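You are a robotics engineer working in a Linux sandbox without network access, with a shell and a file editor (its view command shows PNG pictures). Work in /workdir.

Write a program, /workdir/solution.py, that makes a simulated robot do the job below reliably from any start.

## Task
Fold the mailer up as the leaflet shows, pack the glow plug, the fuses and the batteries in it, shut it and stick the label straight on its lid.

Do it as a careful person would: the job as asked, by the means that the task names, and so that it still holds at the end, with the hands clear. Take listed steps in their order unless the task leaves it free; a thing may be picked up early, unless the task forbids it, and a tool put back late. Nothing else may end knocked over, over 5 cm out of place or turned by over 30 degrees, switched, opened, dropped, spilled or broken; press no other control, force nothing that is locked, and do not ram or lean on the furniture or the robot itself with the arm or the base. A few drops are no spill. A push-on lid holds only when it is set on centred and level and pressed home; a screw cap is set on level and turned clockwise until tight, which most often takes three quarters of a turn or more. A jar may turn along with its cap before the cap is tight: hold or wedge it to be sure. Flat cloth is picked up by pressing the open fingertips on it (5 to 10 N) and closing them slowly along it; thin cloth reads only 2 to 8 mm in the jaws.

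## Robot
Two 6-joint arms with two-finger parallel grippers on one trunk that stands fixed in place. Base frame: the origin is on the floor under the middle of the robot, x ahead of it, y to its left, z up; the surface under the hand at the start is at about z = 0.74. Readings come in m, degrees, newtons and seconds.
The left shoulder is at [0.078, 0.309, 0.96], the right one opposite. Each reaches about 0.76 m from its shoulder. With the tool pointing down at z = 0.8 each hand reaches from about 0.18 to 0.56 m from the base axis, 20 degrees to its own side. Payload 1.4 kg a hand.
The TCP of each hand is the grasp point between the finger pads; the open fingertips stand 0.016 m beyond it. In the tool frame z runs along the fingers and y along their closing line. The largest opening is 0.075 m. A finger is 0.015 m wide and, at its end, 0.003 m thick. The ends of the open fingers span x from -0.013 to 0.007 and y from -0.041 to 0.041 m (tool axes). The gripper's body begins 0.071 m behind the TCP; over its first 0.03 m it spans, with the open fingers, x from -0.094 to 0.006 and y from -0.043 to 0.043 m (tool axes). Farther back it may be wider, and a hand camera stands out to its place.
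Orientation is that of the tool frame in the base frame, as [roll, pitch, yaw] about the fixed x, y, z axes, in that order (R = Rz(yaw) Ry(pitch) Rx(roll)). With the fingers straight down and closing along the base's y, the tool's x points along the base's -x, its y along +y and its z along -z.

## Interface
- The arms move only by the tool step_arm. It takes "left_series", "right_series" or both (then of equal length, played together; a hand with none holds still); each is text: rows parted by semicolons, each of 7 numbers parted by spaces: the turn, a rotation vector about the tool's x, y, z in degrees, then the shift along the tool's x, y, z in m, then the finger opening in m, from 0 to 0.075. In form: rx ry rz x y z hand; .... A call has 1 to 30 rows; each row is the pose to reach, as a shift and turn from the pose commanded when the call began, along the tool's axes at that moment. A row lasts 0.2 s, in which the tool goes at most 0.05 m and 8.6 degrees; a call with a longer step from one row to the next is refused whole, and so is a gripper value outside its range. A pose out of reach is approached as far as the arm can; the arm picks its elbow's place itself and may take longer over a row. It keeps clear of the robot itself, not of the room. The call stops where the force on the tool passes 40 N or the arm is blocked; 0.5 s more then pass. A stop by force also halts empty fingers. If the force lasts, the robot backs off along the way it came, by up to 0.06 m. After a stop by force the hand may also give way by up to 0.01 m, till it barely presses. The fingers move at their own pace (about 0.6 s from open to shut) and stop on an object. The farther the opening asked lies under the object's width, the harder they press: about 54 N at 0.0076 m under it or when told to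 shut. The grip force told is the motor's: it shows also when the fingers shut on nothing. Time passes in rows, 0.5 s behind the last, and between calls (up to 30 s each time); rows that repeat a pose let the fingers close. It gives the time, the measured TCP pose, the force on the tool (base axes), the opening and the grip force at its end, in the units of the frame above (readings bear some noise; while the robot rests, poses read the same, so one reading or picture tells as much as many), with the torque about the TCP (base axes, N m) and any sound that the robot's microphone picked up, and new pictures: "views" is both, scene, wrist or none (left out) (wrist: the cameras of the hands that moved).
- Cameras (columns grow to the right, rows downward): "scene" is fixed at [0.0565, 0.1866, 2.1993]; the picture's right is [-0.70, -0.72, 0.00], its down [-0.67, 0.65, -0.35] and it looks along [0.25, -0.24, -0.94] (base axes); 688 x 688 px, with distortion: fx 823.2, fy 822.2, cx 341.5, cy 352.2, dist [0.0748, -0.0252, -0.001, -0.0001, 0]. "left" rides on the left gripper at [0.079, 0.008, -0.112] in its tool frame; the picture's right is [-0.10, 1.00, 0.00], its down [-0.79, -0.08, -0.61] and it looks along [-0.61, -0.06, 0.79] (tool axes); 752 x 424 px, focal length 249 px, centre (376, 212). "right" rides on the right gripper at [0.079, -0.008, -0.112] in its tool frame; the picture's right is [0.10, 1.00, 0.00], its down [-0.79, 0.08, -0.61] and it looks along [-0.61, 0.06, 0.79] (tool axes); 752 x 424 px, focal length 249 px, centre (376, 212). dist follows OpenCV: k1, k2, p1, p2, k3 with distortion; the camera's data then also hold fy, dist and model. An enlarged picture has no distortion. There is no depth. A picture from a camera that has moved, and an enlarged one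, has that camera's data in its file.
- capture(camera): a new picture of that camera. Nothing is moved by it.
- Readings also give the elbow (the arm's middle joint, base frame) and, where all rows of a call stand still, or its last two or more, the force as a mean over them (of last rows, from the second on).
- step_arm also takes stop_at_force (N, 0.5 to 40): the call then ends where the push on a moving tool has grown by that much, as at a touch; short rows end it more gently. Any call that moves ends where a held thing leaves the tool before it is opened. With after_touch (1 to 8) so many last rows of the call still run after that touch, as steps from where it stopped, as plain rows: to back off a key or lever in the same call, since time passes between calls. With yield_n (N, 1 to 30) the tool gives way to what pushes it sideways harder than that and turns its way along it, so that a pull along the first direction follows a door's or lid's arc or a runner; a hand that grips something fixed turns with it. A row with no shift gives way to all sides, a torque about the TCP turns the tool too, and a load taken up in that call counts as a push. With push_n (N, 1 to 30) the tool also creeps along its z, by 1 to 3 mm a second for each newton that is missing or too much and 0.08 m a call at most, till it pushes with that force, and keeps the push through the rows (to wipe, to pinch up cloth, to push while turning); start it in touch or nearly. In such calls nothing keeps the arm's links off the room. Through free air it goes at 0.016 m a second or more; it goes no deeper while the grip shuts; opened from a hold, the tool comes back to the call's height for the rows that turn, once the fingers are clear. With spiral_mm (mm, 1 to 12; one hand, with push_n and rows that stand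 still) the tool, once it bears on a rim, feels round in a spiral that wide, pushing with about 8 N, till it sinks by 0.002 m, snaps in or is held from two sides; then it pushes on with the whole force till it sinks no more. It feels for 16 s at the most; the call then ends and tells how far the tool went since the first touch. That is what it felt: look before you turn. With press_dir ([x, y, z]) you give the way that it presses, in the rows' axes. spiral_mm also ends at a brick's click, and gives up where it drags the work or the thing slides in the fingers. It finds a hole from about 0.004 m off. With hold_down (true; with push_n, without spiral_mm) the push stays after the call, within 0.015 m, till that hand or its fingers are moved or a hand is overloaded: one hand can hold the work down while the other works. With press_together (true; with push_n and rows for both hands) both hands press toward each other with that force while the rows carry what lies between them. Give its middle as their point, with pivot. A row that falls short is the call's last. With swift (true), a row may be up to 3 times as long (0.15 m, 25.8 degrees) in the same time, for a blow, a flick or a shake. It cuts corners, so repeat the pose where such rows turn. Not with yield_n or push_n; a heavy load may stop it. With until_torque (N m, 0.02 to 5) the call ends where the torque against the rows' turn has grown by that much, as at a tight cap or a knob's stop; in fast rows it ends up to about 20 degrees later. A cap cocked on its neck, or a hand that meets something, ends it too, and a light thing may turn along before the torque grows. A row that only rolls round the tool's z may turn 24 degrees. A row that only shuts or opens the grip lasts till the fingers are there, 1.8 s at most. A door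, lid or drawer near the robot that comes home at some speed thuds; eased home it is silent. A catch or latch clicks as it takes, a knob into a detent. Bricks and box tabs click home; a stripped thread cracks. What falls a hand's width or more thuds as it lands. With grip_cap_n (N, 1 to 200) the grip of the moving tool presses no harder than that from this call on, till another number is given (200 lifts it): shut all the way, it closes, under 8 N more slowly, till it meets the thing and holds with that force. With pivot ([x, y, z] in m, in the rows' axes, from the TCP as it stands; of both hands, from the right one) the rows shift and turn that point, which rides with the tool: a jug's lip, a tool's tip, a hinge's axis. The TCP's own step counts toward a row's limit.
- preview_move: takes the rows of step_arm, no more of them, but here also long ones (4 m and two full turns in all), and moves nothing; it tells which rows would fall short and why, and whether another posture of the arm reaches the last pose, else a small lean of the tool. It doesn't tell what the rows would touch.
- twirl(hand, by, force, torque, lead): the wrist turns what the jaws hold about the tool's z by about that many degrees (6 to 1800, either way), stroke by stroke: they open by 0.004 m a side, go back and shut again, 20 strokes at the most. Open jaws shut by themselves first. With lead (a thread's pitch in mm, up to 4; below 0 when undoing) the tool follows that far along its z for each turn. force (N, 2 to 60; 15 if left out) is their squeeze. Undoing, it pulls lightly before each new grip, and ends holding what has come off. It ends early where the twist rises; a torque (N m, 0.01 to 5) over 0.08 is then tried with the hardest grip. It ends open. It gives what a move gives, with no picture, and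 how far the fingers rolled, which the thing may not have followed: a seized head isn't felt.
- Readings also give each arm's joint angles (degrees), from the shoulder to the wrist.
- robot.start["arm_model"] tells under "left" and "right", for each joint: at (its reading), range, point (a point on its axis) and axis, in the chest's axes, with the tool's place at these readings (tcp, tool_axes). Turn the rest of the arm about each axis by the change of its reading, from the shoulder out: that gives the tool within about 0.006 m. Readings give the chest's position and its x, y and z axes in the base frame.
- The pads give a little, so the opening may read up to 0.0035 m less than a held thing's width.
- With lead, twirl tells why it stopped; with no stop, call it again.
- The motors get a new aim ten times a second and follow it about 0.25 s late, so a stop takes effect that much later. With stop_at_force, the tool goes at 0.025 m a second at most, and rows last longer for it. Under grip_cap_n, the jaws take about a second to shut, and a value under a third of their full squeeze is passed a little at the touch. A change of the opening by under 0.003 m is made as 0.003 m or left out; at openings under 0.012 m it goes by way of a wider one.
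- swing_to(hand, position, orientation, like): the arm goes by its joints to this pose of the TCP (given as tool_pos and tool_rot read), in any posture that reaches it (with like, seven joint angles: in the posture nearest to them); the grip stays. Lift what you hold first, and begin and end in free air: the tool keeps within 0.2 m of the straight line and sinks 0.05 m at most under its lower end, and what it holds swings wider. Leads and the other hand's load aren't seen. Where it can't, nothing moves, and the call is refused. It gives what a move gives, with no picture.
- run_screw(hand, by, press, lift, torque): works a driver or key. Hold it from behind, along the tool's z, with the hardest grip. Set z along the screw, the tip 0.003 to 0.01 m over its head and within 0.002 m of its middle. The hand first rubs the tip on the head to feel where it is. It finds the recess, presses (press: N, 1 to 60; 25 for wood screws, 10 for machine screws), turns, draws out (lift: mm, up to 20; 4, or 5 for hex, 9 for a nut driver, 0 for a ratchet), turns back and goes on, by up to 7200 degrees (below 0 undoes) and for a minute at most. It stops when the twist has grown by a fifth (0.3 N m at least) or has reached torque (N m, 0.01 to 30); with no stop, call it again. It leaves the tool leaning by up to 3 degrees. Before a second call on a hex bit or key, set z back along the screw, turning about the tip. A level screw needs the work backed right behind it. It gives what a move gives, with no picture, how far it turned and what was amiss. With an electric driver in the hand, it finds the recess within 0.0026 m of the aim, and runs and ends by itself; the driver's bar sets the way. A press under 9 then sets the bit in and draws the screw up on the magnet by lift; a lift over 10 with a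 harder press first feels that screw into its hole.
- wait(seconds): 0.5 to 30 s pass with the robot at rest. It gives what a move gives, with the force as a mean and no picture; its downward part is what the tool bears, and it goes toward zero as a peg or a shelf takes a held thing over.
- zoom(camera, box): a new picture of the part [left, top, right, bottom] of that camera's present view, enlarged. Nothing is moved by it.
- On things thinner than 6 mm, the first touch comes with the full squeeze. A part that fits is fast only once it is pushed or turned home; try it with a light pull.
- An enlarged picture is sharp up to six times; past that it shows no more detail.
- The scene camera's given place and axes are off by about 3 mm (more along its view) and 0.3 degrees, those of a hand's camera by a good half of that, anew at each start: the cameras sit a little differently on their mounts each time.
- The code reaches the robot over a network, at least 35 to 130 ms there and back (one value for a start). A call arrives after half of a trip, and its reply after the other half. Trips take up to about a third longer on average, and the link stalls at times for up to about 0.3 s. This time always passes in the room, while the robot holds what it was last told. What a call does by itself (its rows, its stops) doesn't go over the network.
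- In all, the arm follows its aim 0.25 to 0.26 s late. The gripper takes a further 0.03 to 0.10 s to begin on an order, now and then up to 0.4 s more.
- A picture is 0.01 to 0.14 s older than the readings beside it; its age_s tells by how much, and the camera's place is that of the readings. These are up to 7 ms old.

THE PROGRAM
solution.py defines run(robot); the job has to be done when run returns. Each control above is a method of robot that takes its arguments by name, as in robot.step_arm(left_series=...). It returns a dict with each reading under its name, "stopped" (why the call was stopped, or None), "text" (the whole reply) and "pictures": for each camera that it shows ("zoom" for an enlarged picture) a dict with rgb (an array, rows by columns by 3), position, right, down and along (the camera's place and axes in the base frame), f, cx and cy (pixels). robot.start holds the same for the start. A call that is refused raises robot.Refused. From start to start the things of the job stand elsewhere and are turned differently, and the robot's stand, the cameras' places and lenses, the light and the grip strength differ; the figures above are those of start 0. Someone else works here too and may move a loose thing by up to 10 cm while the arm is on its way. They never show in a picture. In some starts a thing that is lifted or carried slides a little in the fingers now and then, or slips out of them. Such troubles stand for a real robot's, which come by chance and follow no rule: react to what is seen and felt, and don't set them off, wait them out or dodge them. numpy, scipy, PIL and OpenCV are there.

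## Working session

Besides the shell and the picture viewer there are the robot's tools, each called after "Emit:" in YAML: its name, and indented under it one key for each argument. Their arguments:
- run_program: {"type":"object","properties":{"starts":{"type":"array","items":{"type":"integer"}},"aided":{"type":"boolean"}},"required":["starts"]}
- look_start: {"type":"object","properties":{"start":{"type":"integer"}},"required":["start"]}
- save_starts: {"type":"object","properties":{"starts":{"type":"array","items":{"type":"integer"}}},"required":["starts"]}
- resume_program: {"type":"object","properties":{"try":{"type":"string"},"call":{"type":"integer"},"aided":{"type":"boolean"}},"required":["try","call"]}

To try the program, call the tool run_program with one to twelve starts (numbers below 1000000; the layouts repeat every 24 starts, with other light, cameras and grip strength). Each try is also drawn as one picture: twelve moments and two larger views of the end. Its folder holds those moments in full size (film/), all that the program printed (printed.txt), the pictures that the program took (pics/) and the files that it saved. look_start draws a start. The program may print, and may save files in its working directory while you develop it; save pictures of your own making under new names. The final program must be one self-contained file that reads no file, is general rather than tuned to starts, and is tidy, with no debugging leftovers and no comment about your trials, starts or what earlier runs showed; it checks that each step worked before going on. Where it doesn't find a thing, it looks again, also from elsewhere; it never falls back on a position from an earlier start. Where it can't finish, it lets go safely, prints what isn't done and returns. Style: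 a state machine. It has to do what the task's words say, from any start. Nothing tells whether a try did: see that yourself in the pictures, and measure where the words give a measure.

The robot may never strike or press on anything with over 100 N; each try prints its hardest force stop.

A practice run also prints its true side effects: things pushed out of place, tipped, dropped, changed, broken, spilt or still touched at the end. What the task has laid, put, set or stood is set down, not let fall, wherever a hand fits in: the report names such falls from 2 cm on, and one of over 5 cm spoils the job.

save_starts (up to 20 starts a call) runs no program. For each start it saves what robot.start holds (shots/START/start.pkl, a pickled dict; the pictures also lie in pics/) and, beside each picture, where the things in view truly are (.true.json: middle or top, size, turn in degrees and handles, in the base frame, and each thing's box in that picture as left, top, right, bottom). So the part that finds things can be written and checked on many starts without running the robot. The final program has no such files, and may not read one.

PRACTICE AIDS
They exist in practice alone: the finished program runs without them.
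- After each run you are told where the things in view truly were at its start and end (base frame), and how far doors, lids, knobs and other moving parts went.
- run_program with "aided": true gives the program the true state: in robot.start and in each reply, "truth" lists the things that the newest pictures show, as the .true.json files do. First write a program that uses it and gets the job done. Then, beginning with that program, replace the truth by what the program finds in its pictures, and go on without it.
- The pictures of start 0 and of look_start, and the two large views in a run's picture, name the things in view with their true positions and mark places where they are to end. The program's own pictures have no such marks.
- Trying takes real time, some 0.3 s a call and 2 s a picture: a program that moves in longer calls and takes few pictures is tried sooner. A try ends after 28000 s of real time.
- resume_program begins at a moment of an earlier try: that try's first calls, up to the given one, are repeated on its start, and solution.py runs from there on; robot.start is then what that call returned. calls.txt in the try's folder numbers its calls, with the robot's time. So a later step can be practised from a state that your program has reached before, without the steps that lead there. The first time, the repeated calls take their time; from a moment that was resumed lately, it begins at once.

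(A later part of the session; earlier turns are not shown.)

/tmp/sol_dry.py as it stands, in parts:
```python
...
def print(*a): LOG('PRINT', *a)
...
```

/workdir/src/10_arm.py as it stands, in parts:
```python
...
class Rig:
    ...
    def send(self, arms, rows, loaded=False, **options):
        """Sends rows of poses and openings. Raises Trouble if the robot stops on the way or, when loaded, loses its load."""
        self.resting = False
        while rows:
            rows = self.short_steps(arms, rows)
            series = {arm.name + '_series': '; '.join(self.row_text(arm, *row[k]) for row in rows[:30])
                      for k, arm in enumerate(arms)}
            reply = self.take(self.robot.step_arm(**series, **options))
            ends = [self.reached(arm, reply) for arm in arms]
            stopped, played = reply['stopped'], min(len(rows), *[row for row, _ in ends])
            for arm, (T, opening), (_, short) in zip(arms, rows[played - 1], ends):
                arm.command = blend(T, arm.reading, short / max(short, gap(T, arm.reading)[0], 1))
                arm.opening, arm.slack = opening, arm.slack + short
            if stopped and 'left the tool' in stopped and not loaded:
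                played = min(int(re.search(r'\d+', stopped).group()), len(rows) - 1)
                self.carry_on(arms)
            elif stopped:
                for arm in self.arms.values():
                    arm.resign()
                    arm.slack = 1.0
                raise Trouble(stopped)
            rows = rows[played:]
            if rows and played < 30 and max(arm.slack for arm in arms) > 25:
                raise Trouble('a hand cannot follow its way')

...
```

```bash
cd /workdir; cat src/38_moves.py
```

```text
# ---------------------------------------------------------------- where fingers meet the card

CARD = 2 * HALF
WALL = 61       # the height of a double wall
LID = 60.5      # the height of the shut lid
ELASTIC = 16    # a crease bent by less than this springs back all the way
WALLS = ('front', 'back')
SIDES = {1: 'right', -1: 'left'}
KEPT = 0.55     # the share of a deep bend that stays
MIDDLE = pose([0, 40, 0])       # the flat mailer turns in the least room about this point
LIFTED = 10     # from this angle on, fingers get under a panel's edge
UPRIGHT = 64    # an ear that stays at this angle is folded


def on_edge(panel, angles, x, R, overlap):
    """Shut fingers that bear on a panel's free edge from outside and reach past it by the overlap."""
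    F, away = panel_frames(angles)[panel], AWAY[panel]
    edge = away * (OUTLINE[panel] @ away[:2]).max() + abs(np.cross(away, UP)) * x
    along, normal = F[:3, :3] @ away, F[:3, 2]
    inward = -R[:, 1] * np.sign(R[:, 1] @ away)
    face = unit(np.cross(np.cross(away, UP), inward))
    face = unit(face * -np.sign(face @ R[:, 2]) + 0.17 * inward)
    tip = apply(F, edge - UP * HALF) - overlap * (face if face @ normal > 0 else along)
    return pose(tip - 3 * inward, R)


def on_face(panel, angles, spot, R):
    """Shut fingers that bear on a panel's outer face, with their tips behind a spot on it."""
    F = panel_frames(angles)[panel]
    points = SHUT_FINGERS @ R.T @ F[:3, :3] + [*spot, 0]
    depth = points[outside(OUTLINE[panel], points) < 0, 2].max() + HALF
    return pose(apply(F, [*spot, -depth]), R)


class Bend:
    """The way of a hand that bends a crease.

    place(angles) gives the hand's pose. panel is the one that it pushes: across, and inward to its crease.
    give tells how far other creases yield meanwhile.
    """

    def __init__(self, angles, crease, panel, place, push, inward=0.0, give=None):
        self.rest, self.crease, self.panel, self.place = dict(angles), crease, panel, place
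        self.push, self.inward, self.give = push, inward, give or {}
        self.start = angles[crease]
        self.shift, self.outward, self.easing = np.zeros(3), 0.0, (45, 75)
        self.marks = (60, 100, 125)     # the angles at which the hand checks that it keeps its way

    def load(self, angle):
        return np.clip((angle - self.start) / ELASTIC, 0, 1)

    def angles(self, angle):
        given = {name: self.rest[name] + give * self.load(angle) for name, give in self.give.items()}
        return {**self.rest, **given, self.crease: angle}

    def pose(self, angle):
        return shifted(self.place(self.angles(angle)), self.shift)

    def opening(self, angle):
        return 0

    def directions(self, angle):
        """Along the pushed panel, away from its crease, and across it."""
        F = panel_frames(self.angles(angle))[self.panel]
        return F[:3, :3] @ AWAY[self.panel], F[:3, 2]

    def aside(self, angle):
        """The level direction in which the fingers come off the card."""
        upright_crease = self.panel.endswith(('ear', 'wing'))
        return heading(bearing(-self.directions(angle)[1])) if upright_crease else AWAY[self.panel]

    def force(self, angle):
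        along, across = self.directions(angle)
        return across * self.push * self.load(angle) + along * (self.outward - np.interp(angle, self.easing, [self.inward, 0]))

    def left_at(self, angle):
        """The angle that the crease keeps after it was bent to this one."""
        return max(self.start, KEPT * angle - np.interp(angle, [20, 130], [8, 0]))

    def outcome(self, angle):
        """The angles that all creases concerned keep."""
        given = {name: self.rest[name] + max(0, give - ELASTIC) for name, give in self.give.items()}
        return {**given, self.crease: self.left_at(angle)}


def room_under(panel, angles, R):
    """How far fingers can reach past a panel's edge before they meet the table."""
    return max(0, on_edge(panel, angles, 0, R, 0)[2, 3] - standing(R, 0, 0)[2, 3])


def edge_bend(angles, crease, panel, x, R, overlap, push, inward, give=None):
    """A bend by a free edge, with as much of the overlap as there is room for."""
    overlap = min(overlap, room_under(panel, angles, R) / -R[2, 2])
    return Bend(angles, crease, panel, lambda bent: on_edge(panel, bent, x, R, overlap), push, inward, give)


class Prise(Bend):
    """Lifts a flat panel with one hand: one finger bears on the card behind the crease, and the other grips the edge."""

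    def __init__(self, angles, panel, x, camera):
        super().__init__(angles, panel, panel, None, 0)
        away = AWAY[panel]
        edge = away * (OUTLINE[panel] @ away[:2]).max() + [x, 0, HALF]
        self.first, self.width = pose(edge + away * (5 - OPEN / 2), attitude(camera, (bearing(away), 2.2))), OPEN

    def pose(self, angle):
        away = AWAY[self.panel]
        pivot = self.first[:3, 3] - away * (self.width / 2 + 1.5) + UP * HALF
        R = turn(np.cross(away, UP) * (angle - self.start) / 1.1)
        return pose(pivot - R @ pivot, R) @ self.first

    def opening(self, angle):
        return OPEN


class Lift(Bend):
    """Lifts a flat side: the pad of an open finger bears on its edge from outside, and rises."""

    def __init__(self, angles, side):
        super().__init__(angles, side + ' outer', side + ' inner', None, 2.5, 9.5, {side + ' top': 30, side + ' inner': 16})
        self.easing, self.sign = (2, 25), AWAY[self.panel][0]
        T = self.pose(self.start)
        self.shift = UP * (standing(T[:3, :3], 0, 0, 0, self.opening(self.start)) - T)[2, 3]      # it starts on the table

    def pose(self, angle):
        T = on_edge(self.panel, self.angles(angle), 0, leaning(off_the_lid(self.rest), 7, self.sign), 0)
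        return shifted(T, self.shift - T[:3, 1] * np.sign(T[0, 1]) * self.sign * (3 + self.opening(angle) / 2))

    def opening(self, angle):
        return 44


def leaning(forward, outward, sign):
    """With the lid away from the robot: a hand that leans back from the lid, and out to the side of that sign."""
    return attitude(-90, (-90, forward), (90 - 90 * sign, outward))


def off_the_lid(angles):
    """How far a hand over a side has to lean back to keep clear of the lid."""
    return np.interp(angles['back'], [58, 90], [0, 27])


def ear_bend(angles, ear):
    sign = AWAY[ear][0]

    def place(bent):
        angle = bent[ear]
        if 'front' in ear:
            R = leaning(np.interp(angle, [0, 150], [5, 25]), np.interp(angle, [0, 150], [20, 10]), sign)
            return on_face(ear, bent, (sign * 122, -84), R)
        R = leaning(np.interp(angle, [15, 85, 150], [0, 38, 45]), np.interp(angle, [70, 150], [45, 12]), sign)
        return on_face(ear, bent, (sign * 119, 80), R)

    return Bend(angles, ear, ear, place, 1.8, 0.8)


def wing_bend(angles, wing):
    """The fingers lie across the wing's edge at first, and press with their tips in the end. The lid gives way to both."""
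    sign, stages = AWAY[wing][0], [0, 30, 60, 90, 125, 155]

    def place(bent):
        angle = bent[wing]
        bent['lid'] += np.interp(angle, [80, 110, 150], [4, 0, -13]) * min(1, (angle - angles[wing]) / ELASTIC)
        R = leaning(np.interp(angle, stages, [6, 30, 46, 46, 46, 48]), np.interp(angle, stages, [50, 44, 28, 28, 45, 50]), sign)
        return on_face(wing, bent, (sign * np.interp(angle, [60, 110], [109, 118]), 173), R)

    bend = Bend(angles, wing, wing, place, 1.4, 0.8)
    bend.marks = (45, 75, 100, 125)
    return bend


def on_base(sign):
    return standing(leaning(32, 12, sign), sign * 35, -2, CARD)


def over_wall(sign):
    """Fingertips on the base, from a hand that reaches over a double wall."""
    return standing(leaning(27, 15, sign), sign * 28, -6, CARD)


def on_wall(sign):
    return standing(leaning(28, 35, sign), sign * 89, -12, WALL)


def on_front(angles, camera, x, lean):
    """Fingers astride the front wall."""
    R = attitude(camera, (camera, lean), (-90, np.clip(90 - angles['front'], 0, 24)))
    return pose(apply(panel_frames(angles)['front'], [x * cos(camera), -88, 0]), R)


def on_corner(angles, sign, lean, opening, panel):
    """Fingers astride the flap's crease, with the front one on the flap or the back one on the lid."""
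    R = attitude(90 - 90 * sign, (90 - 90 * sign, 27), (-90, lean))
    way = 1 if panel == 'flap' else -1
    spot = apply(panel_frames(angles)[panel], (sign * -18, 227.3 + 30 * way, -HALF))
    return pose(spot + R[:, 1] * np.sign(R[1, 1]) * way * opening / 2 - R[:, 2] * 3, R)


def on_flap(angles, sign):
    """Fingers that take the flap by its faces."""
    R = attitude(90 - 90 * sign, (90 - 90 * sign, 20), (-90, angles['back'] + angles['lid'] + angles['flap'] - 90))
    return pose(apply(panel_frames(angles)['flap'], (sign * 25, 236, 0)), R)


def between(stages, step=12):
    """Rows of numbers that lead from each stage to the next, without the first."""
    stages = np.array(stages, float)
    return [a + t * (b - a) for a, b in zip(stages, stages[1:])
            for t in np.linspace(0, 1, int(abs(b - a).max() / step) + 2)[1:]]


def ear_spots(angles, sign, reach=35):
    """Spots on the slanting top edges of the front and the back ear at one side, this far from their creases."""
    frames, side = panel_frames(angles), SIDES[sign]
    x, y = sign * (90 + reach), np.interp(reach, [28, 52.5], [111, 97])
    return np.array([apply(frames[side + ' front ear'], (x, -y, 0)), apply(frames[side + ' back ear'], (x, y, 0))])


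def on_ears(angles, sign, reach=35):
    """Open fingers that lie across these spots: their pose and opening."""
    front, back = ear_spots(angles, sign, reach)
    R = attitude(90 + 90 * sign, (90 - 90 * sign, 50))
    return pose((front + back) / 2 + R @ [14, 0, 8], R), back[1] - front[1] - 9


def double_wall(sign):
    """The angles of a side that is rolled in."""
    parts = {' outer': 90, ' top': 88, ' inner': 92, ' front ear': 90, ' back ear': 90}
    return {SIDES[sign] + part: angle for part, angle in parts.items()}


class Roll(Bend):
    """Raises a side wall and rolls its inner wall down: first with one finger, then between the two.

    Its angle is the outer wall's up to 90, and goes on with the turn of the inner wall.
    """

    def __init__(self, angles, side):
        super().__init__(angles, side + ' outer', side + ' inner', None, 1.7, 1.0)
        self.top, self.sign = side + ' top', AWAY[self.panel][0]
        turned = angles[self.top] + angles[self.panel]
        self.begun = 105 + turned if turned > 65 else 0      # the angle to which an earlier roll has left it

    def angles(self, angle):
        turned = max(self.rest[self.top] + self.rest[self.panel] + 15 * self.load(angle), angle - 90)
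        top = min(turned * 0.72, 105)
        return {**self.rest, self.crease: min(angle, 90), self.top: top, self.panel: turned - top}

    def grasp(self, angle):
        """The hand's pose and opening."""
        if angle < self.begun:
            T, opening = self.grasp(self.begun)
            frames = [panel_frames(self.angles(stage))[self.crease] for stage in (angle, self.begun)]
            return frames[0] @ inv(frames[1]) @ T, opening
        lean = np.interp(angle, [90, 180, 240], [30, 13, -7])
        R = leaning(31, lean, self.sign)
        outward = R[:, 1] * np.sign(R[0, 1]) * self.sign
        upper = on_edge(self.panel, self.angles(angle), 0, R, np.interp(angle, [220, 250], [36, 10]))
        upper = shifted(upper, -outward * np.interp(angle, [150, 225], [0, 3]))
        wall = 93.2 + HALF + np.interp(angle, [135, 190, 245], [30, 16, 4])
        opening = 72 if angle < 135 else np.clip((wall - self.sign * upper[0, 3]) / cos(lean), 14, 72)
        return shifted(upper, outward * opening / 2), opening

    def pose(self, angle):
        return self.grasp(angle)[0]

    def opening(self, angle):
        return self.grasp(angle)[1]

    def force(self, angle):
        along, across = self.directions(angle)
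        wall = -AWAY[self.panel] * np.interp(angle, [200, 270], [0, 2])
        push = np.interp(angle, [60, 120, 160, 220, 240], [self.push, 3, 5.5, 5.5, 1]) * self.load(angle)
        return across * push + along * np.interp(angle, [45, 90, 220, 240], [-1, 0, 0, 2]) + wall

    def outcome(self, angle):
        return double_wall(self.sign)


def has_handle(angles):
    """Whether the mailer can be taken by its front wall."""
    return angles['front'] > 45 > angles['lid']


def flat_spots(angles):
    """Where fingertips can bear on the mailer to drag it."""
    if angles['lid'] > 45:
        return [(x, 0, LID) for x in (0, 87, -87)]
    spots = [('base', 0, 0), ('base', 0, -35), ('lid', 0, 168), ('lid', 0, 205), ('flap', 0, 248), ('back', 0, 85)]
    for sign, side in SIDES.items():
        spots += [(panel, sign * x, y) for panel, x, y in (
            ('base', 60, 0), (side + ' inner', 188, 0), (side + ' outer', 122, 0), ('front', 45, -84),
            (side + ' front ear', 112, -84), (side + ' back ear', 112, 84), (side + ' wing', 100, 180))]
    frames = panel_frames(angles)
    return [(x, y, CARD) for panel, x, y in spots if apply(frames[panel], (x, y, 0))[2] < 9]


# ---------------------------------------------------------------- the order of the folds

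class Move:
    """A bend up to a goal, by the right hand (sign 1) or the left one (-1), and where the other hand holds the mailer.

    keys are poses that the hands pass, each with its hand's sign.
    """

    def __init__(self, sign, bend, goal, held=None, holding='press'):
        self.sign, self.bend, self.goal, self.held, self.holding = sign, bend, goal, held, holding
        self.name = 'bending the %s to %d degrees' % (bend.crease, goal)
        poses = [bend.pose(angle) for angle in np.linspace(bend.start, goal, 4)]
        self.beside = shifted(poses[0], bend.aside(bend.start) * (9 if isinstance(bend, Lift) else 12))
        self.above = shifted(self.beside, -poses[0][:3, 2] * 55)
        outermost = shifted(self.beside, bend.aside(bend.start) * bend.opening(bend.start) / 2)
        self.keys = [(sign, T) for T in poses + [outermost, raised(self.above, 85)]]
        self.keys += [] if held is None else [(-sign, held), (-sign, raised(held, 85))]


def raised(T, height):
    return shifted(T, UP * max(0, height - T[2, 3]))


def wall_move(angles, side, enough):
    """The next move that stands the back wall up, and the front wall to this angle, with the lid to the left (side 1) or the right (-1)."""
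    x, camera = -35 * side, 90 + 90 * side
    if any(angles[name] > 40 for name in PANELS if name.endswith('ear')):
        return None
    if angles['back'] < 30 and angles['flap'] < LIFTED:
        return Move(-side, Prise(angles, 'flap', x, camera), 42)
    if angles['front'] < LIFTED:
        return Move(-side, Prise(angles, 'front', x, camera), 42)
    if angles['back'] < 60 and angles['front'] < 45:
        bend = edge_bend(angles, 'back', 'flap', 1.5 * x, attitude(camera, (90, 35)), 22, 1.3, 0.7, {'lid': 12, 'flap': 4})
        return Move(-side, bend, 131, standing(attitude(camera, (-90, 50)), 0, -35, CARD))
    if angles['front'] < enough:
        lean, y = (35, 35) if angles['back'] < 30 else (10, 13)
        bend = edge_bend(angles, 'front', 'front', x, attitude(camera, (-90, 45)), 16, 5.5, 2)
        bend.marks = (60, 85, 97, 108, 118, 128)
        return Move(side, bend, 139, standing(attitude(camera, (90, lean)), x, y, CARD))
    return None


def rolled(angles, sign):
    """Whether a side is a double wall. Only then does its outer wall stay upright."""
    outer, top, inner = (angles[SIDES[sign] + part] for part in (' outer', ' top', ' inner'))
    return outer > 80 and top + inner > 90


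def holding_down(angles, sign):
    return over_wall(sign) if rolled(angles, sign) else on_base(sign)


def ear_move(angles):
    """The next move that folds an ear in, with the lid away from the robot."""
    for sign, side in SIDES.items():
        for ear in (side + ' back ear', side + ' front ear'):
            if angles[ear] < UPRIGHT and angles[side + ' outer'] < 25:
                return Move(sign, ear_bend(angles, ear), 150, holding_down(angles, -sign))
    return None


def side_move(angles):
    """The next move that lifts both sides off the table, raises one and rolls it into a double wall."""
    rooms = {sign: room_under(side + ' inner', angles, leaning(0, 0, sign)) for sign, side in SIDES.items() if not rolled(angles, sign)}
    for sign in sorted(rooms, key=lambda sign: rooms[sign] >= 4):
        side, room, held = SIDES[sign], rooms[sign], holding_down(angles, -sign)
        outer, top, inner = (side + part for part in (' outer', ' top', ' inner'))
        if room < 4:
            return Move(sign, Lift(angles, side), 17, held)
        if room < 68 and angles[outer] < 45:
            R = leaning(off_the_lid(angles), 25, sign)
            return Move(sign, edge_bend(angles, outer, inner, 0, R, min(room - 2, 14), 1.7, 2, {top: 12, inner: 16}), 70, held)
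        if rolled(angles, -sign):
            return Move(sign, Roll(angles, side), 250, on_front(angles, 90 + 90 * sign, 40, 42), 'pinch')
        return Move(sign, Roll(angles, side), 250, on_ears(angles, -sign)[0], 'clamp')
    return None


def wing_move(angles, enough):
    """The next move that folds a wing of the lid to this angle, while the other hand pinches the front wall."""
    for sign, side in SIDES.items():
        if angles[side + ' wing'] < enough:
            return Move(sign, wing_bend(angles, side + ' wing'), 168, on_front(angles, 90 + 90 * sign, 40, 25), 'pinch')
    return None


def rehearse(angles, next_move):
    """All moves that follow from these angles, and the angles in the end."""
    moves = []
    while move := next_move(angles):
        moves.append(move)
        angles = {**angles, **move.bend.outcome(move.goal)}
    return moves, angles
```

```bash
cd /workdir; sed -n 1,420p src/40_skills.py
```

```text
# ---------------------------------------------------------------- skills

HOLD = 22           # the force with which a hand holds the mailer down
DRAG = 10           # that with which a fingertip bears on what it drags
CLAMPED = 81        # at this angle of the front and the back wall, their ears still clear a side that is not yet raised
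FLAP_STOP = 116     # at this angle the flap meets the folded wings
LEANS = 22, 36, 10, 50      # those of a hand that drags the mailer, the best first


def shelf_distance(X):
    """How near points come to the shelf that the robot's arms stand on."""
    return np.max([X[:, 0] - 155, abs(X[:, 1]) - 425, X[:, 2] - 170], 0).min()


def apart(X, Y):
    return cKDTree(X).query(Y)[0].min()


def longest(tracks):
    """Of hands, each with a track, the first with the longest one."""
    arm, track = max(tracks, key=lambda entry: len(entry[1]))
    if len(track) < 2:
        raise Trouble('the mailer is out of reach')
    return arm, track


class Worker:
    """The movements that the job is made of. Poses are given in the mailer's frame."""

    def __init__(self, robot):
        self.rig = Rig(robot)
        self.left, self.right = self.rig.arms['left'], self.rig.arms['right']
        self.hand = {1: self.right, -1: self.left}
        self.mailer = Tracker(self.rig)
        self.angles = self.mailer.angles
        self.cartons, self.label = goods(), Label()
        self.things = self.cartons + [self.label]
        self.tabs = Counter()               # by a side's sign: how many of its two tabs have clicked home
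        self.front_enough = 70              # the angle that the front wall has to keep
        self.wings_enough = 86              # from this angle on, a wing is expected to slip inside its wall
        self.near, self.far = 348, 625      # from where to where ahead of the robot the table is known to be free

    def at(self, T):
        return self.mailer.M @ T

    def way(self, v):
        return self.mailer.M[:3, :3] @ v

    def where(self, arm):
        return inv(self.mailer.M) @ arm.true_pose()

    @staticmethod
    def up(arm, height):
        """The path on which a hand eases off and rises to a height."""
        path = Path(arm).by(NO_FORCE, rows=1 + int(np.linalg.norm(arm.force) > 8))
        rise = height - path.pose[2, 3]
        return path.by(UP * rise, within=np.inf) if rise > 3 else path

    def room(self, X, but=None):
        """How near points come to the robot's own shelf or the things on the table."""
        things = [thing.distance(X).min() for thing in self.things if thing.T is not None and thing is not but]
        return min([shelf_distance(X)] + things)

    def clearance(self, arm, poses, shape=None, but=None):
        """How near a hand in these poses comes to the mailer or to anything else."""
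        X = np.vstack([arm.body(T, shape) for T in poses])
        return min(self.room(X, but), card_distance(self.angles, apply(inv(self.mailer.M), X)))

    def other(self, arm):
        return self.left if arm is self.right else self.right

    def nearest_first(self):
        """The hands that carry nothing, the one nearer to the mailer first."""
        arms = (self.left, self.right) if self.mailer.M[1, 3] > 0 else (self.right, self.left)
        return [arm for arm in arms if arm.shape is HAND_POINTS]

    def route(self, arm, T, height=80, alone=True):
        """A path that rises to a height and goes on to a pose of the base frame, by a detour where it must."""
        other = self.other(arm).body(self.other(arm).true_pose())

        def room(poses):
            hands = [apart(arm.body(step), other) - 14 for step in poses if alone]
            return min([self.clearance(arm, poses)] + hands)

        start = self.up(arm, height).pose
        enough = min(22, room([start, T]) - 3)
        detours = [(0, 0, 0), (0, 0, 70), (-70, 0, 30), (-110, 0, 90), (-40, 0, 150), (0, 90 * arm.side, 20), self.way([0, -110, 0])]
        hub = pose([330, 260 * arm.side, 150], blend(start, T, 0.5)[:3, :3])
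        ways = [(start, shifted(start, a), *via, shifted(T, b), T) for a in detours for b in detours for via in ([], [hub])]
        paths = []
        for way in sorted(ways, key=lambda way: sum(gap(*leg)[0] for leg in zip(way, way[1:]))):
            path = self.up(arm, height).grip(0)
            first = len(path.rows) - 1
            if all(max(gap(start, step)) <= 1 or arm.posture(step) is not None for step in way):
                for step in way:
                    if max(gap(path.pose, step)) > 1.5:
                        path.swing(step)
                paths.append((room([arm.forward(row[0]) for row in path.rows[first:]]), path))
                if paths[-1][0] >= enough:
                    break
        LOG(*['   !route', arm.name, max(p[0] for p in paths), enough, start[:3, 3], T[:3, 3], who()]) if paths and max(p[0] for p in paths) < enough else 0
        if not paths:
            raise OutOfReach(arm)
        return max(paths, key=lambda entry: entry[0])[1]

    def go(self, *goals, height=80, **options):
        """Takes hands to poses of the base frame. One waits for the other as long as it takes to keep them apart."""
        paths = [self.route(arm, T, height, len(goals) == 1) for arm, T in goals]
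        if len(paths) == 2:
            tracks = [[path.arm.body(path.arm.forward(row[0])) for row in path.rows] for path in paths]

            def merit(delay):
                n = max(map(len, tracks)) + abs(delay)
                rows = [np.clip(np.arange(n) - max(0, way * delay), 0, len(track) - 1) for track, way in zip(tracks, (1, -1))]
                return min(45, *[apart(tracks[0][i], tracks[1][j]) for i, j in zip(*rows)]) - abs(delay) / 10

            delay = max((0, 4, -4, 9, -9, len(tracks[1]), -len(tracks[0])), key=merit)
            paths[delay < 0].rows[:0] = paths[delay < 0].rows[:1] * abs(delay)
        self.rig.play(*paths, **options)
        self.rig.rest()
        for arm, T in goals:
            if arm.slack or gap(arm.true_pose(), T)[0] > 12:
                LOG('RESYNC', arm.name, arm.slack, (arm.true_pose() - T)[:3, 3])
                self.rig.swing_to(arm, arm.aim - arm.offset)

    def park(self, *arms, beyond=()):
        """Takes hands out to their own sides, beyond the mailer and these poses, from where their cameras overlook it."""
        y = np.clip([T[1, 3] for T in (self.mailer.M, *beyond)], -130, 160)
        self.go(*[(arm, pose([300, arm.side * (305 + max(arm.side * y)), 190], attitude(165 * arm.side, (150 * arm.side, 12))))
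                  for arm in arms])

    def look(self):
        """Checks the mailer's place and creases with the hands' cameras."""
        if not self.mailer.observe(*map(self.rig.picture, HANDS)):
            raise Trouble('the mailer is not to be seen')

    def review(self, *creases):
        """Looks at the whole mailer from both sides, with an open mind about these creases."""
        self.park(self.left, self.right)
        self.mailer.expect({name: self.angles[name] for name in creases}, UNSURE)
        self.look()

    def approach(self, height, *goals, **options):
        """Takes hands to this height above their places and looks; again if the mailer has been moved."""
        for _ in range(3):
            before = self.mailer.M
            self.go(*[(arm, self.at(raised(T, height))) for arm, T in goals], height=max(height, 80), **options)
            self.look()
            if max(gap(before, self.mailer.M)) < 15:
                return
        raise Trouble('the mailer does not lie still')

    def hold(self, arm, T, force, against=NO_FORCE):
        """A hand comes down on the card and presses."""
        def bear(path, load):
            self.rig.play(path.to(T, load, rows=2))
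            if abs(arm.true_pose()[2, 3] - T[2, 3]) > 14:
                raise Trouble('the %s hand does not rest on the card' % arm.name)

        T, against = self.at(T), self.way(against)
        bear(Path(arm).grip(0).to(shifted(T, UP * 12), rows=3).dwell().to(T, -UP * 2, rows=2).dwell(), (against - UP * force) / 2)
        excess = np.clip(arm.felt[2] - force / 2, -4, 10)
        bear(Path(arm), against - UP * (force - excess))
        REP('hold', arm)

    def pinch(self, arm, T, depth=45, force=30):
        """Takes a panel between the fingers."""
        self.rig.play(Path(arm).grip(30).to(self.at(shifted(T, -T[:3, 2] * depth)), rows=2).to(self.at(T), step=15))
        self.rig.settle(arm, self.at(T), 2.5)
        self.rig.play(Path(arm).grip(0).dwell(3), grip_cap_n=force)
        REP('pinched', arm)
        if arm.width < 1:
            raise Trouble('the fingers missed the card')

    def unpinch(self, arm):
        path = Path(arm).to(arm.true_pose(), rows=2).grip(30).dwell(3)
        self.rig.play(path.by(-path.pose[:3, 2] * 60), grip_cap_n=200)

    def clamp(self, arm, sign):
        """Takes hold of the front and the back wall by the ears at one side, and draws them nearly upright."""
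        bias = 1
        for _ in range(6):
            walls = np.array([self.angles[name] for name in WALLS])
            reach = next((r for r in range(35, 45) if on_ears(self.angles, sign, r)[1] < OPEN), 45)
            path = Path(arm)
            for t in np.r_[0, 0, np.linspace(0, 1, 9)]:
                T, opening = on_ears({**self.angles, **dict(zip(WALLS, walls + t * (CLAMPED + 2 - walls)))}, sign, reach)
                above = not path.rows
                path.grip(opening).to(self.at(shifted(T, [0, bias, 10 * above])), -UP * min(18, 2 * len(path.rows)), rows=1 + 2 * above)
            self.rig.play(path.dwell())
            self.mailer.expect(dict.fromkeys(WALLS, CLAMPED), UNSURE)
            self.look()
            REP('clamped r%d est %.1f %.1f' % (reach, self.angles['front'], self.angles['back']), arm)
            front, back = (self.angles[name] for name in WALLS)
            if reach < 39 and abs(front - back) < 7 and abs(front + back - 2 * CLAMPED) < 14:
                return
            bias += np.clip(0.25 * (front - back), -2.5, 2.5) * (reach < 39)
            self.rig.play(self.up(arm, 80))
            self.mailer.expect({name: min(self.angles[name], 76) for name in WALLS}, 6)
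            self.look()
        raise Trouble('the front and the back wall do not come upright')

    def set_walls(self, move, goal):
        """The holding hand takes the front and the back wall from where they were last seen to this angle."""
        holder, wanted = self.hand[-move.sign], dict.fromkeys(WALLS, goal)
        if move.holding == 'pinch':
            self.rig.play(Path(holder).by(NO_FORCE, force=self.way([0, goal - 90, -16]), rows=2))
            return
        now, then = (ear_spots(angles, -move.sign) for angles in (self.angles, {**self.angles, **wanted}))
        spans = [(back - front)[1:] for front, back in (now, then)]
        R = turn(np.array([np.clip(bearing(spans[1]) - bearing(spans[0]), -6, 6), 0, 0]))
        T = self.at(pose(then.mean(0) - R @ now.mean(0), R) @ inv(self.mailer.M) @ holder.forward(holder.aim))
        change = np.linalg.norm(spans[1]) - np.linalg.norm(spans[0])
        LOG('   set_walls roll %.1f change %.1f' % (bearing(spans[1]) - bearing(spans[0]), change))
        opening = max(holder.opening + change * (abs(change) > 1.5), 13)
        self.rig.play(Path(holder).grip(opening).to(T, holder.force, rows=3).dwell())
        self.mailer.expect(wanted, 5)

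    def withdraw(self, height, *arms):
        self.rig.play(*[self.up(arm, height) for arm in arms])
        self.look()

    def touch(self, move):
        """One hand holds the mailer, and the other comes against the card where the bend begins."""
        arm, holder, bend = self.hand[move.sign], self.hand[-move.sign], move.bend
        if move.holding == 'pinch':
            self.park(arm)
            self.approach(90, (holder, move.held))
            self.pinch(holder, move.held)
            self.rig.play(Path(holder).to(holder.true_pose(), -UP * 16, rows=2))
            self.approach(80, (arm, move.above))
        elif move.holding == 'clamp':
            self.approach(90, (holder, move.held), (arm, move.above))
            self.clamp(holder, -move.sign)
        else:
            self.approach(80, (holder, move.held), (arm, move.above))
            self.hold(holder, move.held, np.clip(4.5 * bend.push, 19, HOLD), bend.aside(bend.start) * min(6, 2 + bend.inward))
        self.mailer.expect({name: self.angles[name] for name in bend.outcome(bend.start)}, 5)
        self.mailer.expect({bend.crease: bend.start}, UNSURE)
        error = self.slip_behind(arm, move)
        if isinstance(bend, Lift):
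            bend.shift += np.clip(error, -6, 6)
        elif np.linalg.norm(error) > 15:
            raise Trouble('the fingers did not get behind the ' + bend.panel)

    def slip_behind(self, arm, move):
        """Brings the fingers down beside the card and in against it, and tells by how much they miss their place.

        A fingertip that is pushed along the table sticks to it; it then comes again, a little higher.
        """
        bend, lifting = move.bend, isinstance(move.bend, Lift)
        touch, aside, opening = bend.pose(bend.start), bend.aside(bend.start), bend.opening(bend.start)
        height = touch[2, 3] - standing(touch[:3, :3], 0, 0, 0, opening)[2, 3]
        down = -UP * np.interp(height, [0, 3], [3.5 if lifting else 1, 0])
        path = Path(arm).grip(opening).to(self.at(move.above))
        for rise in (0, 1.5, 3, 4.5):
            path.to(self.at(blend(move.above, move.beside, 0.75))).to(self.at(shifted(move.beside, UP * rise)), down, rows=2)
            self.rig.play(path.to(self.at(shifted(touch, UP * rise)), down - self.way(aside) * bend.inward, rows=3).dwell())
            error, path = self.where(arm)[:3, 3] - touch[:3, 3], Path(arm)
            LOG('touch', bend.crease, error, 'F', self.mailer.M[:3, :3].T @ arm.felt, 'h', height, 'rise', rise)
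            if lifting or height > 8 or error @ aside < 8 or arm.felt[2] < 4:
                break
        return error

    def follow(self, arm, bend, start, goal):
        path = Path(arm)
        for angle in np.linspace(start, goal, int((goal - start) / 11) + 2)[1:]:
            path.grip(bend.opening(angle)).to(self.at(bend.pose(angle)), self.way(bend.force(angle)), 10 if isinstance(bend, Lift) else 30)
        return path

    def stroke(self, arm, bend, goal):
        """Bends a crease towards the goal, harder while the fingers lag behind, and tells the angle reached."""
        angles = np.arange(bend.start, goal + 30)
        places = np.array([bend.pose(angle)[:3, 3] for angle in angles])
        marks = [bend.start] + [mark for mark in bend.marks if bend.start + 20 < mark < goal - 12] + [goal] * 4
        for start, mark in zip(marks, marks[1:]):
            self.rig.play(self.follow(arm, bend, start, mark))
            here = self.where(arm)[:3, 3]
            misses = np.linalg.norm(places - here, axis=1)
            reached = angles[misses.argmin()]
            REP('   stroke %.0f/%.0f off %.0f push %.1f out %.1f' % (reached, mark, misses.min(), bend.push, bend.outward), arm)
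            if misses.min() > 32 or reached > goal - 2 - bend.inward / 2:
                break
            along, across = bend.directions(reached)
            bend.push += np.clip(0.2 * (bend.pose(mark)[:3, 3] - here) @ across, -1, 2)
            if reached > 50:
                bend.outward += np.clip(0.2 * (places[misses.argmin()] - here) @ along, -1, 2.5)
        return reached

    def release(self, arm, bend, angle):
        """The fingers go back with the card until it stays, and get clear of it."""
        path, rest = Path(arm), bend.left_at(angle)
        for step in np.linspace(angle, rest, int((angle - rest) / 15) + 2)[1:]:
            path.to(self.at(shifted(bend.pose(step), bend.aside(step) * 12 * isinstance(bend, Lift))))
        self.mailer.expect(bend.outcome(angle), 6)
        self.rig.play(path.by(self.way(bend.aside(rest)) * 12).by(-path.pose[:3, 2] * 55))

    def fold(self, move):
        """Bends a crease past the angle at which it is to stay, lets it set, and looks at it."""
        arm = self.hand[move.sign]
        self.touch(move)
        reached = self.stroke(arm, move.bend, move.goal)
        if move.goal > 60:
            self.rig.wait(3)
            REP('   dwell', arm)
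        self.release(arm, move.bend, reached)
        self.let_off(move)

    def let_off(self, move):
        """Both hands rise from the mailer after a move, and look at it."""
        arm, holder = self.hand[move.sign], self.hand[-move.sign]
        if move.holding == 'pinch':
            self.rig.play(self.up(arm, 90))
            self.unpinch(holder)
        self.withdraw(90, arm, holder)

    def prise(self, move, aside):
        """Presses on the card, draws the other finger in to a flat panel's edge, and tips the hand back."""
        arm, bend = self.hand[move.sign], move.bend
        bend.first = shifted(bend.first, [aside, 0, 0])
        self.park(self.other(arm))
        self.approach(50, (arm, bend.first))
        T, rest = self.at(bend.first), bend.left_at(move.goal)
        self.rig.play(Path(arm).grip(OPEN).to(shifted(T, UP * 8), rows=3))
        self.rig.settle(arm, shifted(T, UP * 8))
        for _ in range(4):
            self.rig.play(Path(arm).to(T, -UP * 2, rows=2).to(T, -UP * 16, rows=3).dwell())
            self.rig.play(Path(arm).grip(OPEN - 13).dwell(3), grip_cap_n=25)
            REP('prise', arm)
            bend.first, bend.width = pose(self.where(arm)[:3, 3], bend.first[:3, :3]), arm.width
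            path = Path(arm).grip(40).dwell(2)
            for angle in np.linspace(bend.start, move.goal, 8)[1:]:
                path.to(self.at(bend.pose(angle)), -UP * 18)
            self.rig.play(path.dwell(2), grip_cap_n=9)
            REP('prised', arm)
            if arm.width > 48:      # the edge has not slipped from the finger
                break
            self.rig.play(Path(arm).by(NO_FORCE, force=-UP * 6).grip(OPEN).dwell(3))
        self.mailer.expect({bend.crease: rest}, UNSURE)
        self.rig.play(Path(arm).to(self.at(bend.pose(rest)), -UP * 4).grip(OPEN).dwell(2))
        self.rig.play(Path(arm).by(self.way(AWAY[bend.panel]) * 4).by(UP * 60), grip_cap_n=200)
        self.look()

    def roll(self, move):
        """Raises a side, rolls it in between the front and the back wall, and draws its tabs into their slots."""
        arm, roll = self.hand[move.sign], move.bend
        self.touch(move)
        self.rig.play(self.follow(arm, roll, roll.start, 90))
        self.set_walls(move, 88)
        self.rig.play(self.follow(arm, roll, 90, 155))
        if any(self.curl(move, goal) for goal in (88, 86.5, 89)):
            self.rig.play(self.follow(arm, roll, 220, move.goal).dwell())
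            REP('rolled', arm)
            self.set_walls(move, 90.5)
            self.mailer.expect({roll.crease: 57, roll.top: 50, roll.panel: 62}, UNSURE)
            self.lock(arm, move.sign)
        else:
            self.mailer.expect({roll.crease: min(50, self.angles[roll.crease]), roll.top: 45, roll.panel: 15}, UNSURE)
        self.rig.play(self.up(arm, 80 if self.tabs[move.sign] else 125))
        REP('up', arm)
        self.let_off(move)

    def curl(self, move, goal):
        """Turns the inner wall down between the front and the back wall, set to this angle. Tells whether it has passed.

        If these lean in, it lands on them; if they lean out, their ears stand in its way.
        """
        arm, roll = self.hand[move.sign], move.bend
        for _ in range(2):
            self.mailer.expect({name: roll.angles(155)[name] for name in (roll.crease, roll.top, roll.panel)}, 10)
            self.mailer.expect({SIDES[move.sign] + ear: 90 for ear in (' front ear', ' back ear')}, 5)
            self.look()
            REP('at155 est %.1f %.1f' % (self.angles['front'], self.angles['back']), arm, self.hand[-move.sign])
            if self.angles[roll.crease] < 70:
                return False
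            if max(abs(self.angles[name] - goal) for name in WALLS) < 2:
                break
            self.set_walls(move, goal)
        self.rig.play(self.follow(arm, roll, 155, 220).dwell(2))
        REP('curled', arm)
        if self.where(arm)[2, 3] < roll.pose(220)[2, 3] + 13:
            return True
        self.rig.play(Path(arm).grip(roll.opening(155)).to(self.at(roll.pose(155)), rows=4))
        return False

    def lock(self, arm, sign):
        """Fingers astride a rolled side work at it until its tabs click home, and open."""
        place = np.minimum(arm.true_pose()[:3, 3], [np.inf, np.inf, 20])
        for pinch in (8, 6, 10, 5, 8):
            self.squeeze(arm, sign, place)
            if 4 < arm.width < 11:
                self.mailer.expect(double_wall(sign), 0)
                if self.tabs[sign] + self.rig.clicks < 2:
                    self.rock(arm, sign)
                if self.tabs[sign] + self.rig.clicks < 2:
                    self.draw_down(arm, pinch)
            if arm.width < 4 or self.rig.clicks:
                break
            path = Path(arm).to(arm.true_pose()).grip(arm.width + 6).dwell()
            self.rig.play(path.by(UP * (20 - path.pose[2, 3]), step=5).dwell() if abs(path.pose[2, 3] - 20) > 7 else path)
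        self.count_tabs(sign)
        self.rig.play(Path(arm).to(arm.true_pose(), rows=2).grip(arm.width + 22).dwell(2), grip_cap_n=200)

    def count_tabs(self, sign):
        """Puts the clicks down to a side's tabs. Two of them lock it, and two locked sides the walls between them."""
        self.tabs[sign] += self.rig.clicks
        self.rig.clicks = 0
        if self.tabs[sign]:
            self.mailer.know(double_wall(sign), 3 * (self.tabs[sign] < 2))
        if min(self.tabs[1], self.tabs[-1]) >= 2:
            self.mailer.know(dict.fromkeys(WALLS, 90), 0)

    def squeeze(self, arm, sign, place):
        """Shuts a double wall. The hand rocks outward meanwhile, which lifts the tabs over the base."""
        inward, outward, upright = (pose(place, self.way(leaning(31, lean, sign))) for lean in (-7, 4, 0))
        self.rig.play(Path(arm).to(inward, step=10).grip(0).dwell(2).to(outward, rows=3).dwell().to(upright).dwell(), grip_cap_n=25)
        REP('squeezed', arm)
```

```bash
cd /workdir; sed -n 535,640p runs/147_start1067/calls.txt | tr '\n' ';' | sed 's/step_arm/sa/g; s/capture/cap/g' | cut -c1-4000
```

```text
535 797.8 s sa;536 799.6 s sa;537 801.0 s sa;538 802.8 s sa;539 803.9 s wait;540 804.0 s cap;541 804.1 s cap;542 808.4 s sa;543 809.8 s sa;544 811.2 s sa;545 813.7 s sa;546 814.9 s sa;547 817.7 s sa;548 820.5 s sa;549 822.1 s sa;550 823.3 s sa;551 824.7 s sa;552 825.8 s wait;553 825.9 s cap;554 826.0 s cap;555 830.7 s sa;556 831.8 s wait;557 831.9 s cap;558 832.0 s cap;559 835.0 s sa;560 836.0 s sa;561 838.6 s sa;562 841.1 s sa;563 841.9 s sa;564 845.5 s wait;565 847.3 s sa;566 849.1 s sa;567 850.2 s wait;568 851.3 s wait;569 851.4 s cap;570 851.5 s cap;571 855.4 s sa;572 856.5 s wait;573 857.6 s wait;574 861.0 s sa;575 862.1 s wait;576 863.2 s wait;577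 863.3 s cap;578 863.4 s cap;579 865.7 s sa;580 866.8 s wait;581 867.6 s sa;582 868.7 s wait;583 871.2 s sa;584 872.6 s sa;585 874.8 s sa;586 875.9 s wait;587 877.0 s wait;588 877.1 s cap;589 877.2 s cap;590 880.2 s sa;591 882.0 s sa;592 883.0 s sa;593 884.9 s sa;594 885.9 s wait;595 886.0 s cap;596 886.1 s cap;597 890.7 s sa;598 891.8 s wait;599 891.9 s cap;600 892.0 s cap;601 896.5 s sa;602 898.7 s sa;603 900.1 s sa;604 901.2 s wait;605 901.3 s cap;606 901.4 s cap;607 905.8 s sa;608 906.9 s wait;609 906.9 s cap;610 907.1 s cap;611 909.8 s sa;612 912.0 s sa;613 913.4 s sa;614 914.4 s sa;615 918.6 s sa;616 920.2 s sa;617 921.8 s sa;618 922.6 s sa;619 925.2 s sa;620 926.4 s sa;621 927.6 s wait;622 927.7 s cap;623 927.8 s cap;624 932.5 s sa;625 933.6 s wait;626 934.7 s wait;627 934.8 s cap;628 934.9 s cap;629 937.7 s sa;630 938.8 s wait;631 942.0 s sa;632 943.1 s wait;633 943.2 s cap;634 943.3 s cap;635 945.7 s sa;636 946.8 s wait;637 947.6 s sa;638 948.7 s wait;639 951.2 s sa;640 952.6 s sa;
```

```bash
cd /workdir; cat > dev/sheet.py <<'E'
import sys,glob,os,cv2,numpy as np
run,lo,hi=sys.argv[1],int(sys.argv[2]),int(sys.argv[3])
cam=sys.argv[4] if len(sys.argv)>4 else ''
fs=[f for f in sorted(glob.glob(f'runs/{run}/pics/*.png')) if lo<=int(os.path.basename(f)[:3])<=hi and cam in os.path.basename(f)]
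ims=[]
for f in fs:
    im=cv2.imread(f); im=cv2.resize(im,(500,282)); cv2.putText(im,os.path.basename(f)[:-4],(4,18),0,.6,(0,255,255),2); ims.append(im)
n=4
while len(ims)%n: ims.append(np.zeros_like(ims[0]))
cv2.imwrite('dev/a.png',np.vstack([np.hstack(ims[i:i+n]) for i in range(0,len(ims),n)]))
print(len(fs))
E
python3 dev/sheet.py 147_start1067 505 612
```

```text
34
```

View /workdir/dev/a.png

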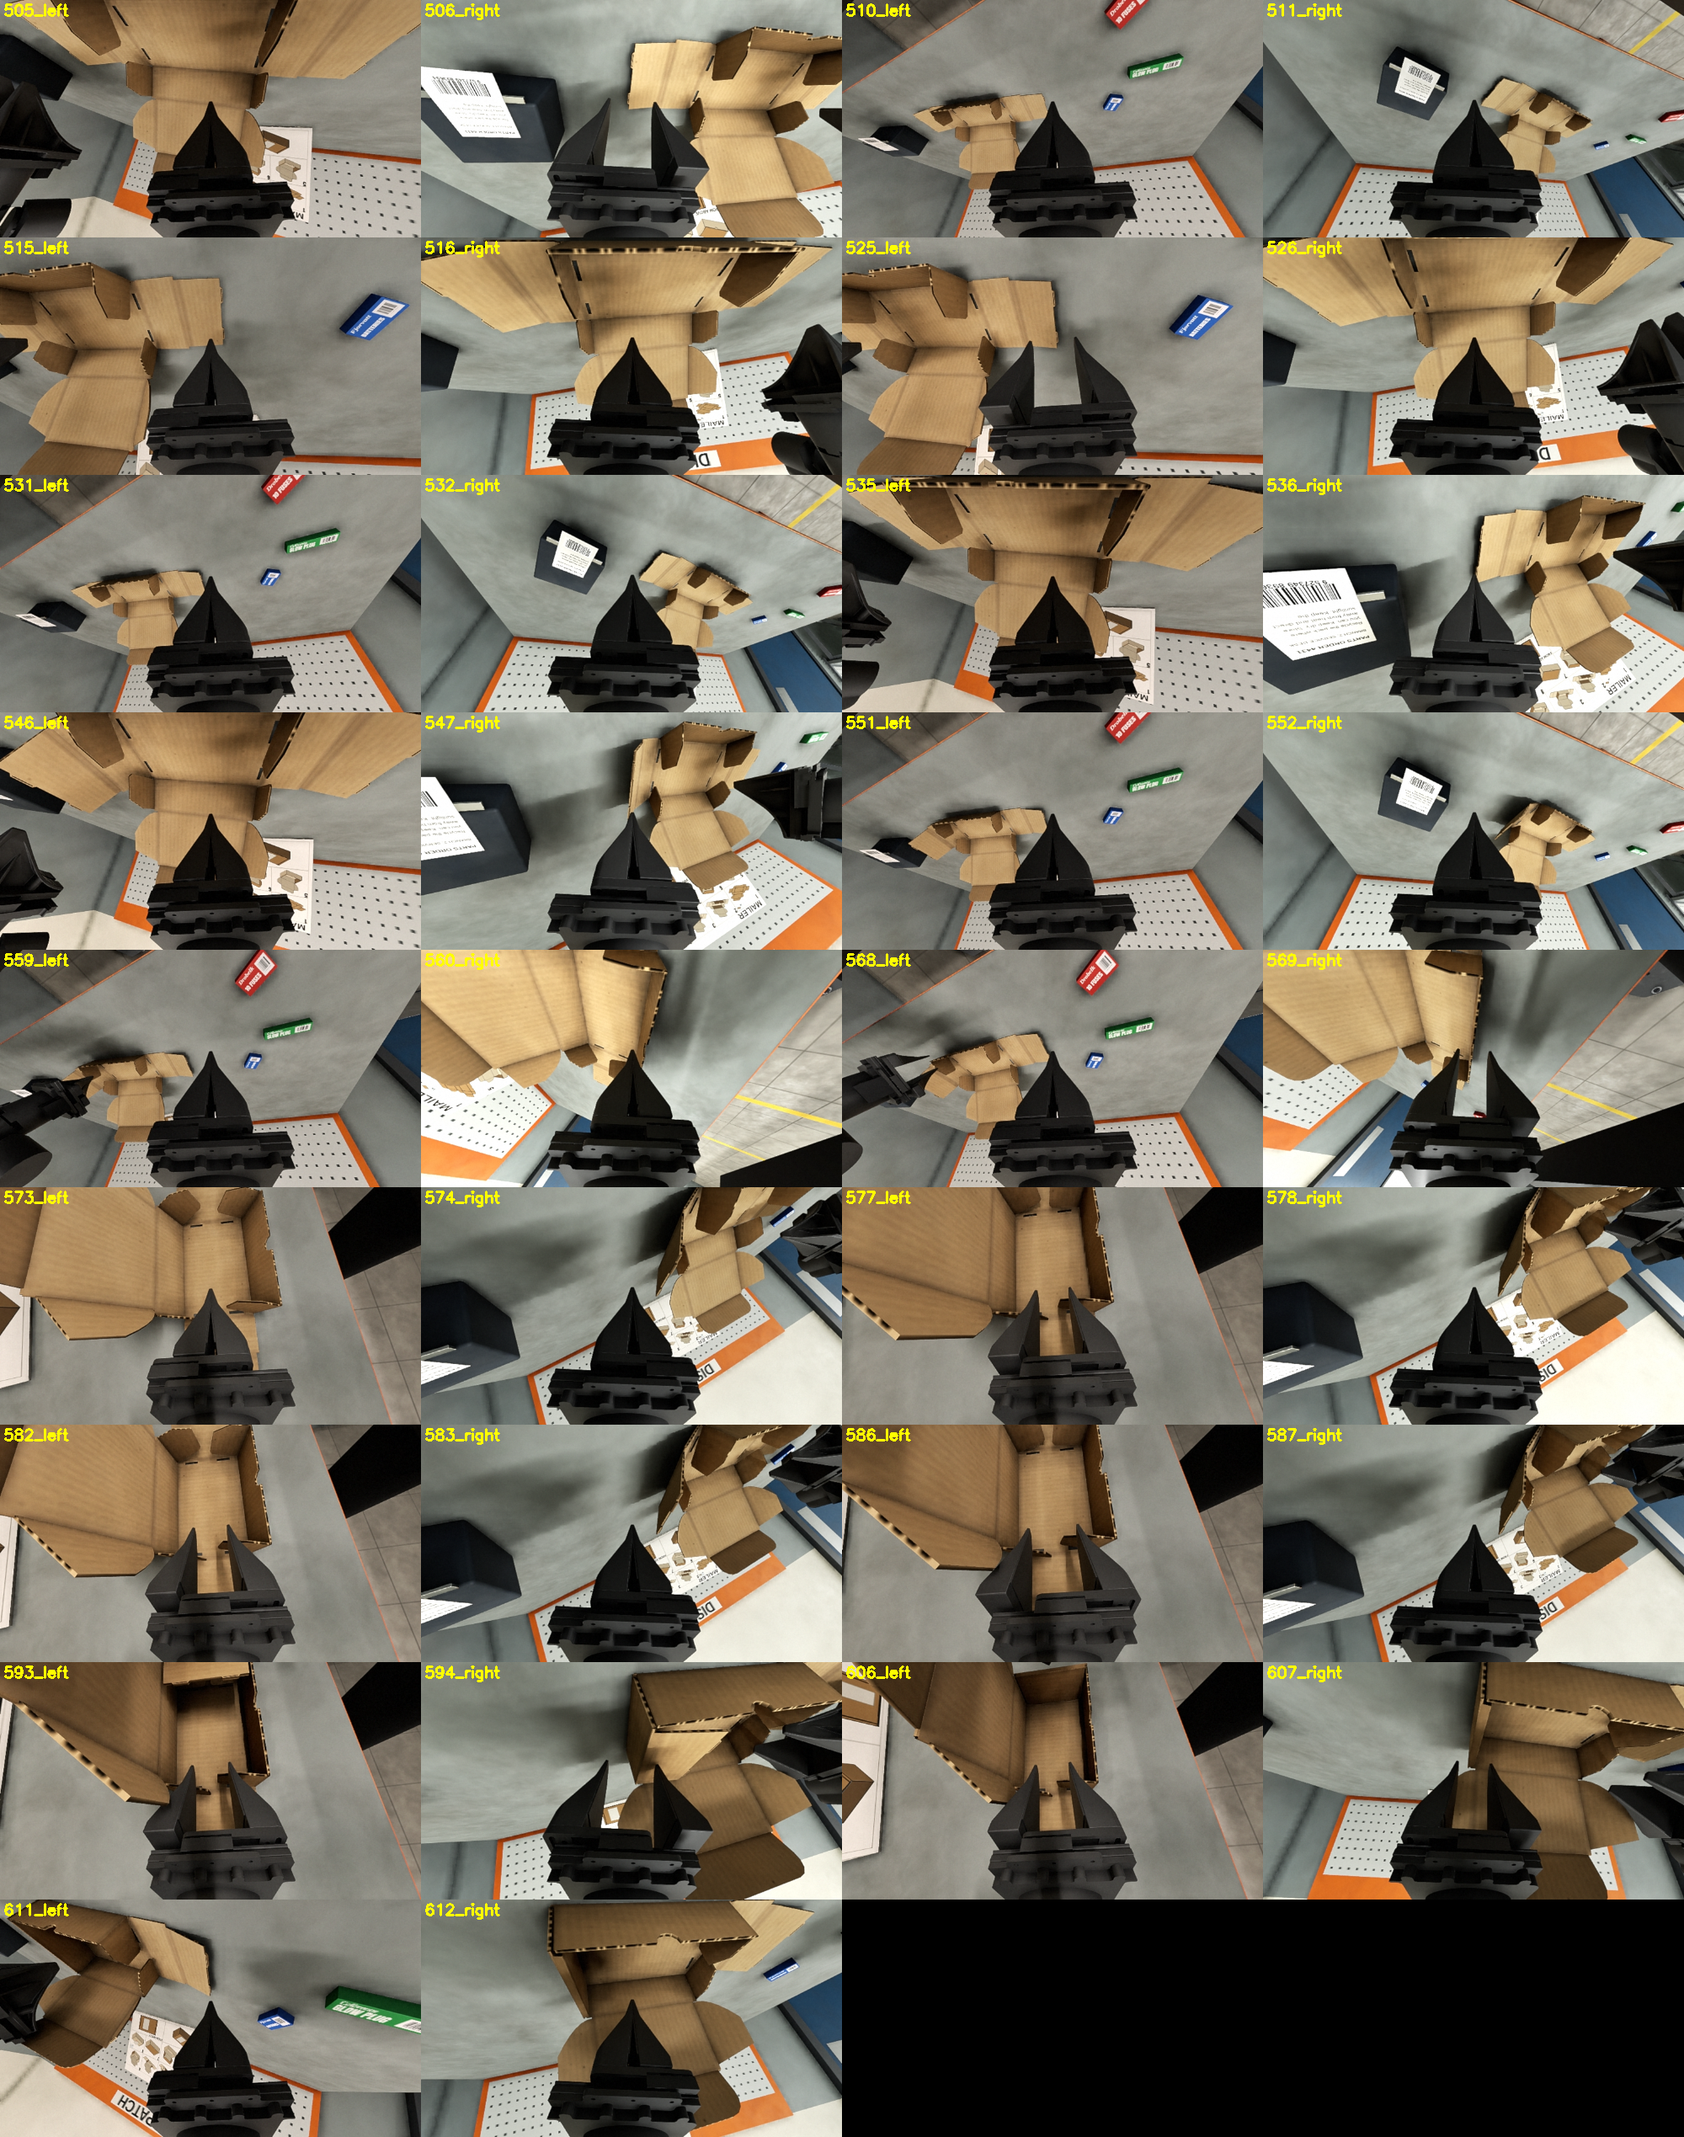

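```bash
cd /workdir; python3 dev/sheet.py 147_start1067 620 760; cp dev/a.png dev/b.png; python3 dev/sheet.py 147_start1067 360 496 left
```

```text
38
16
```

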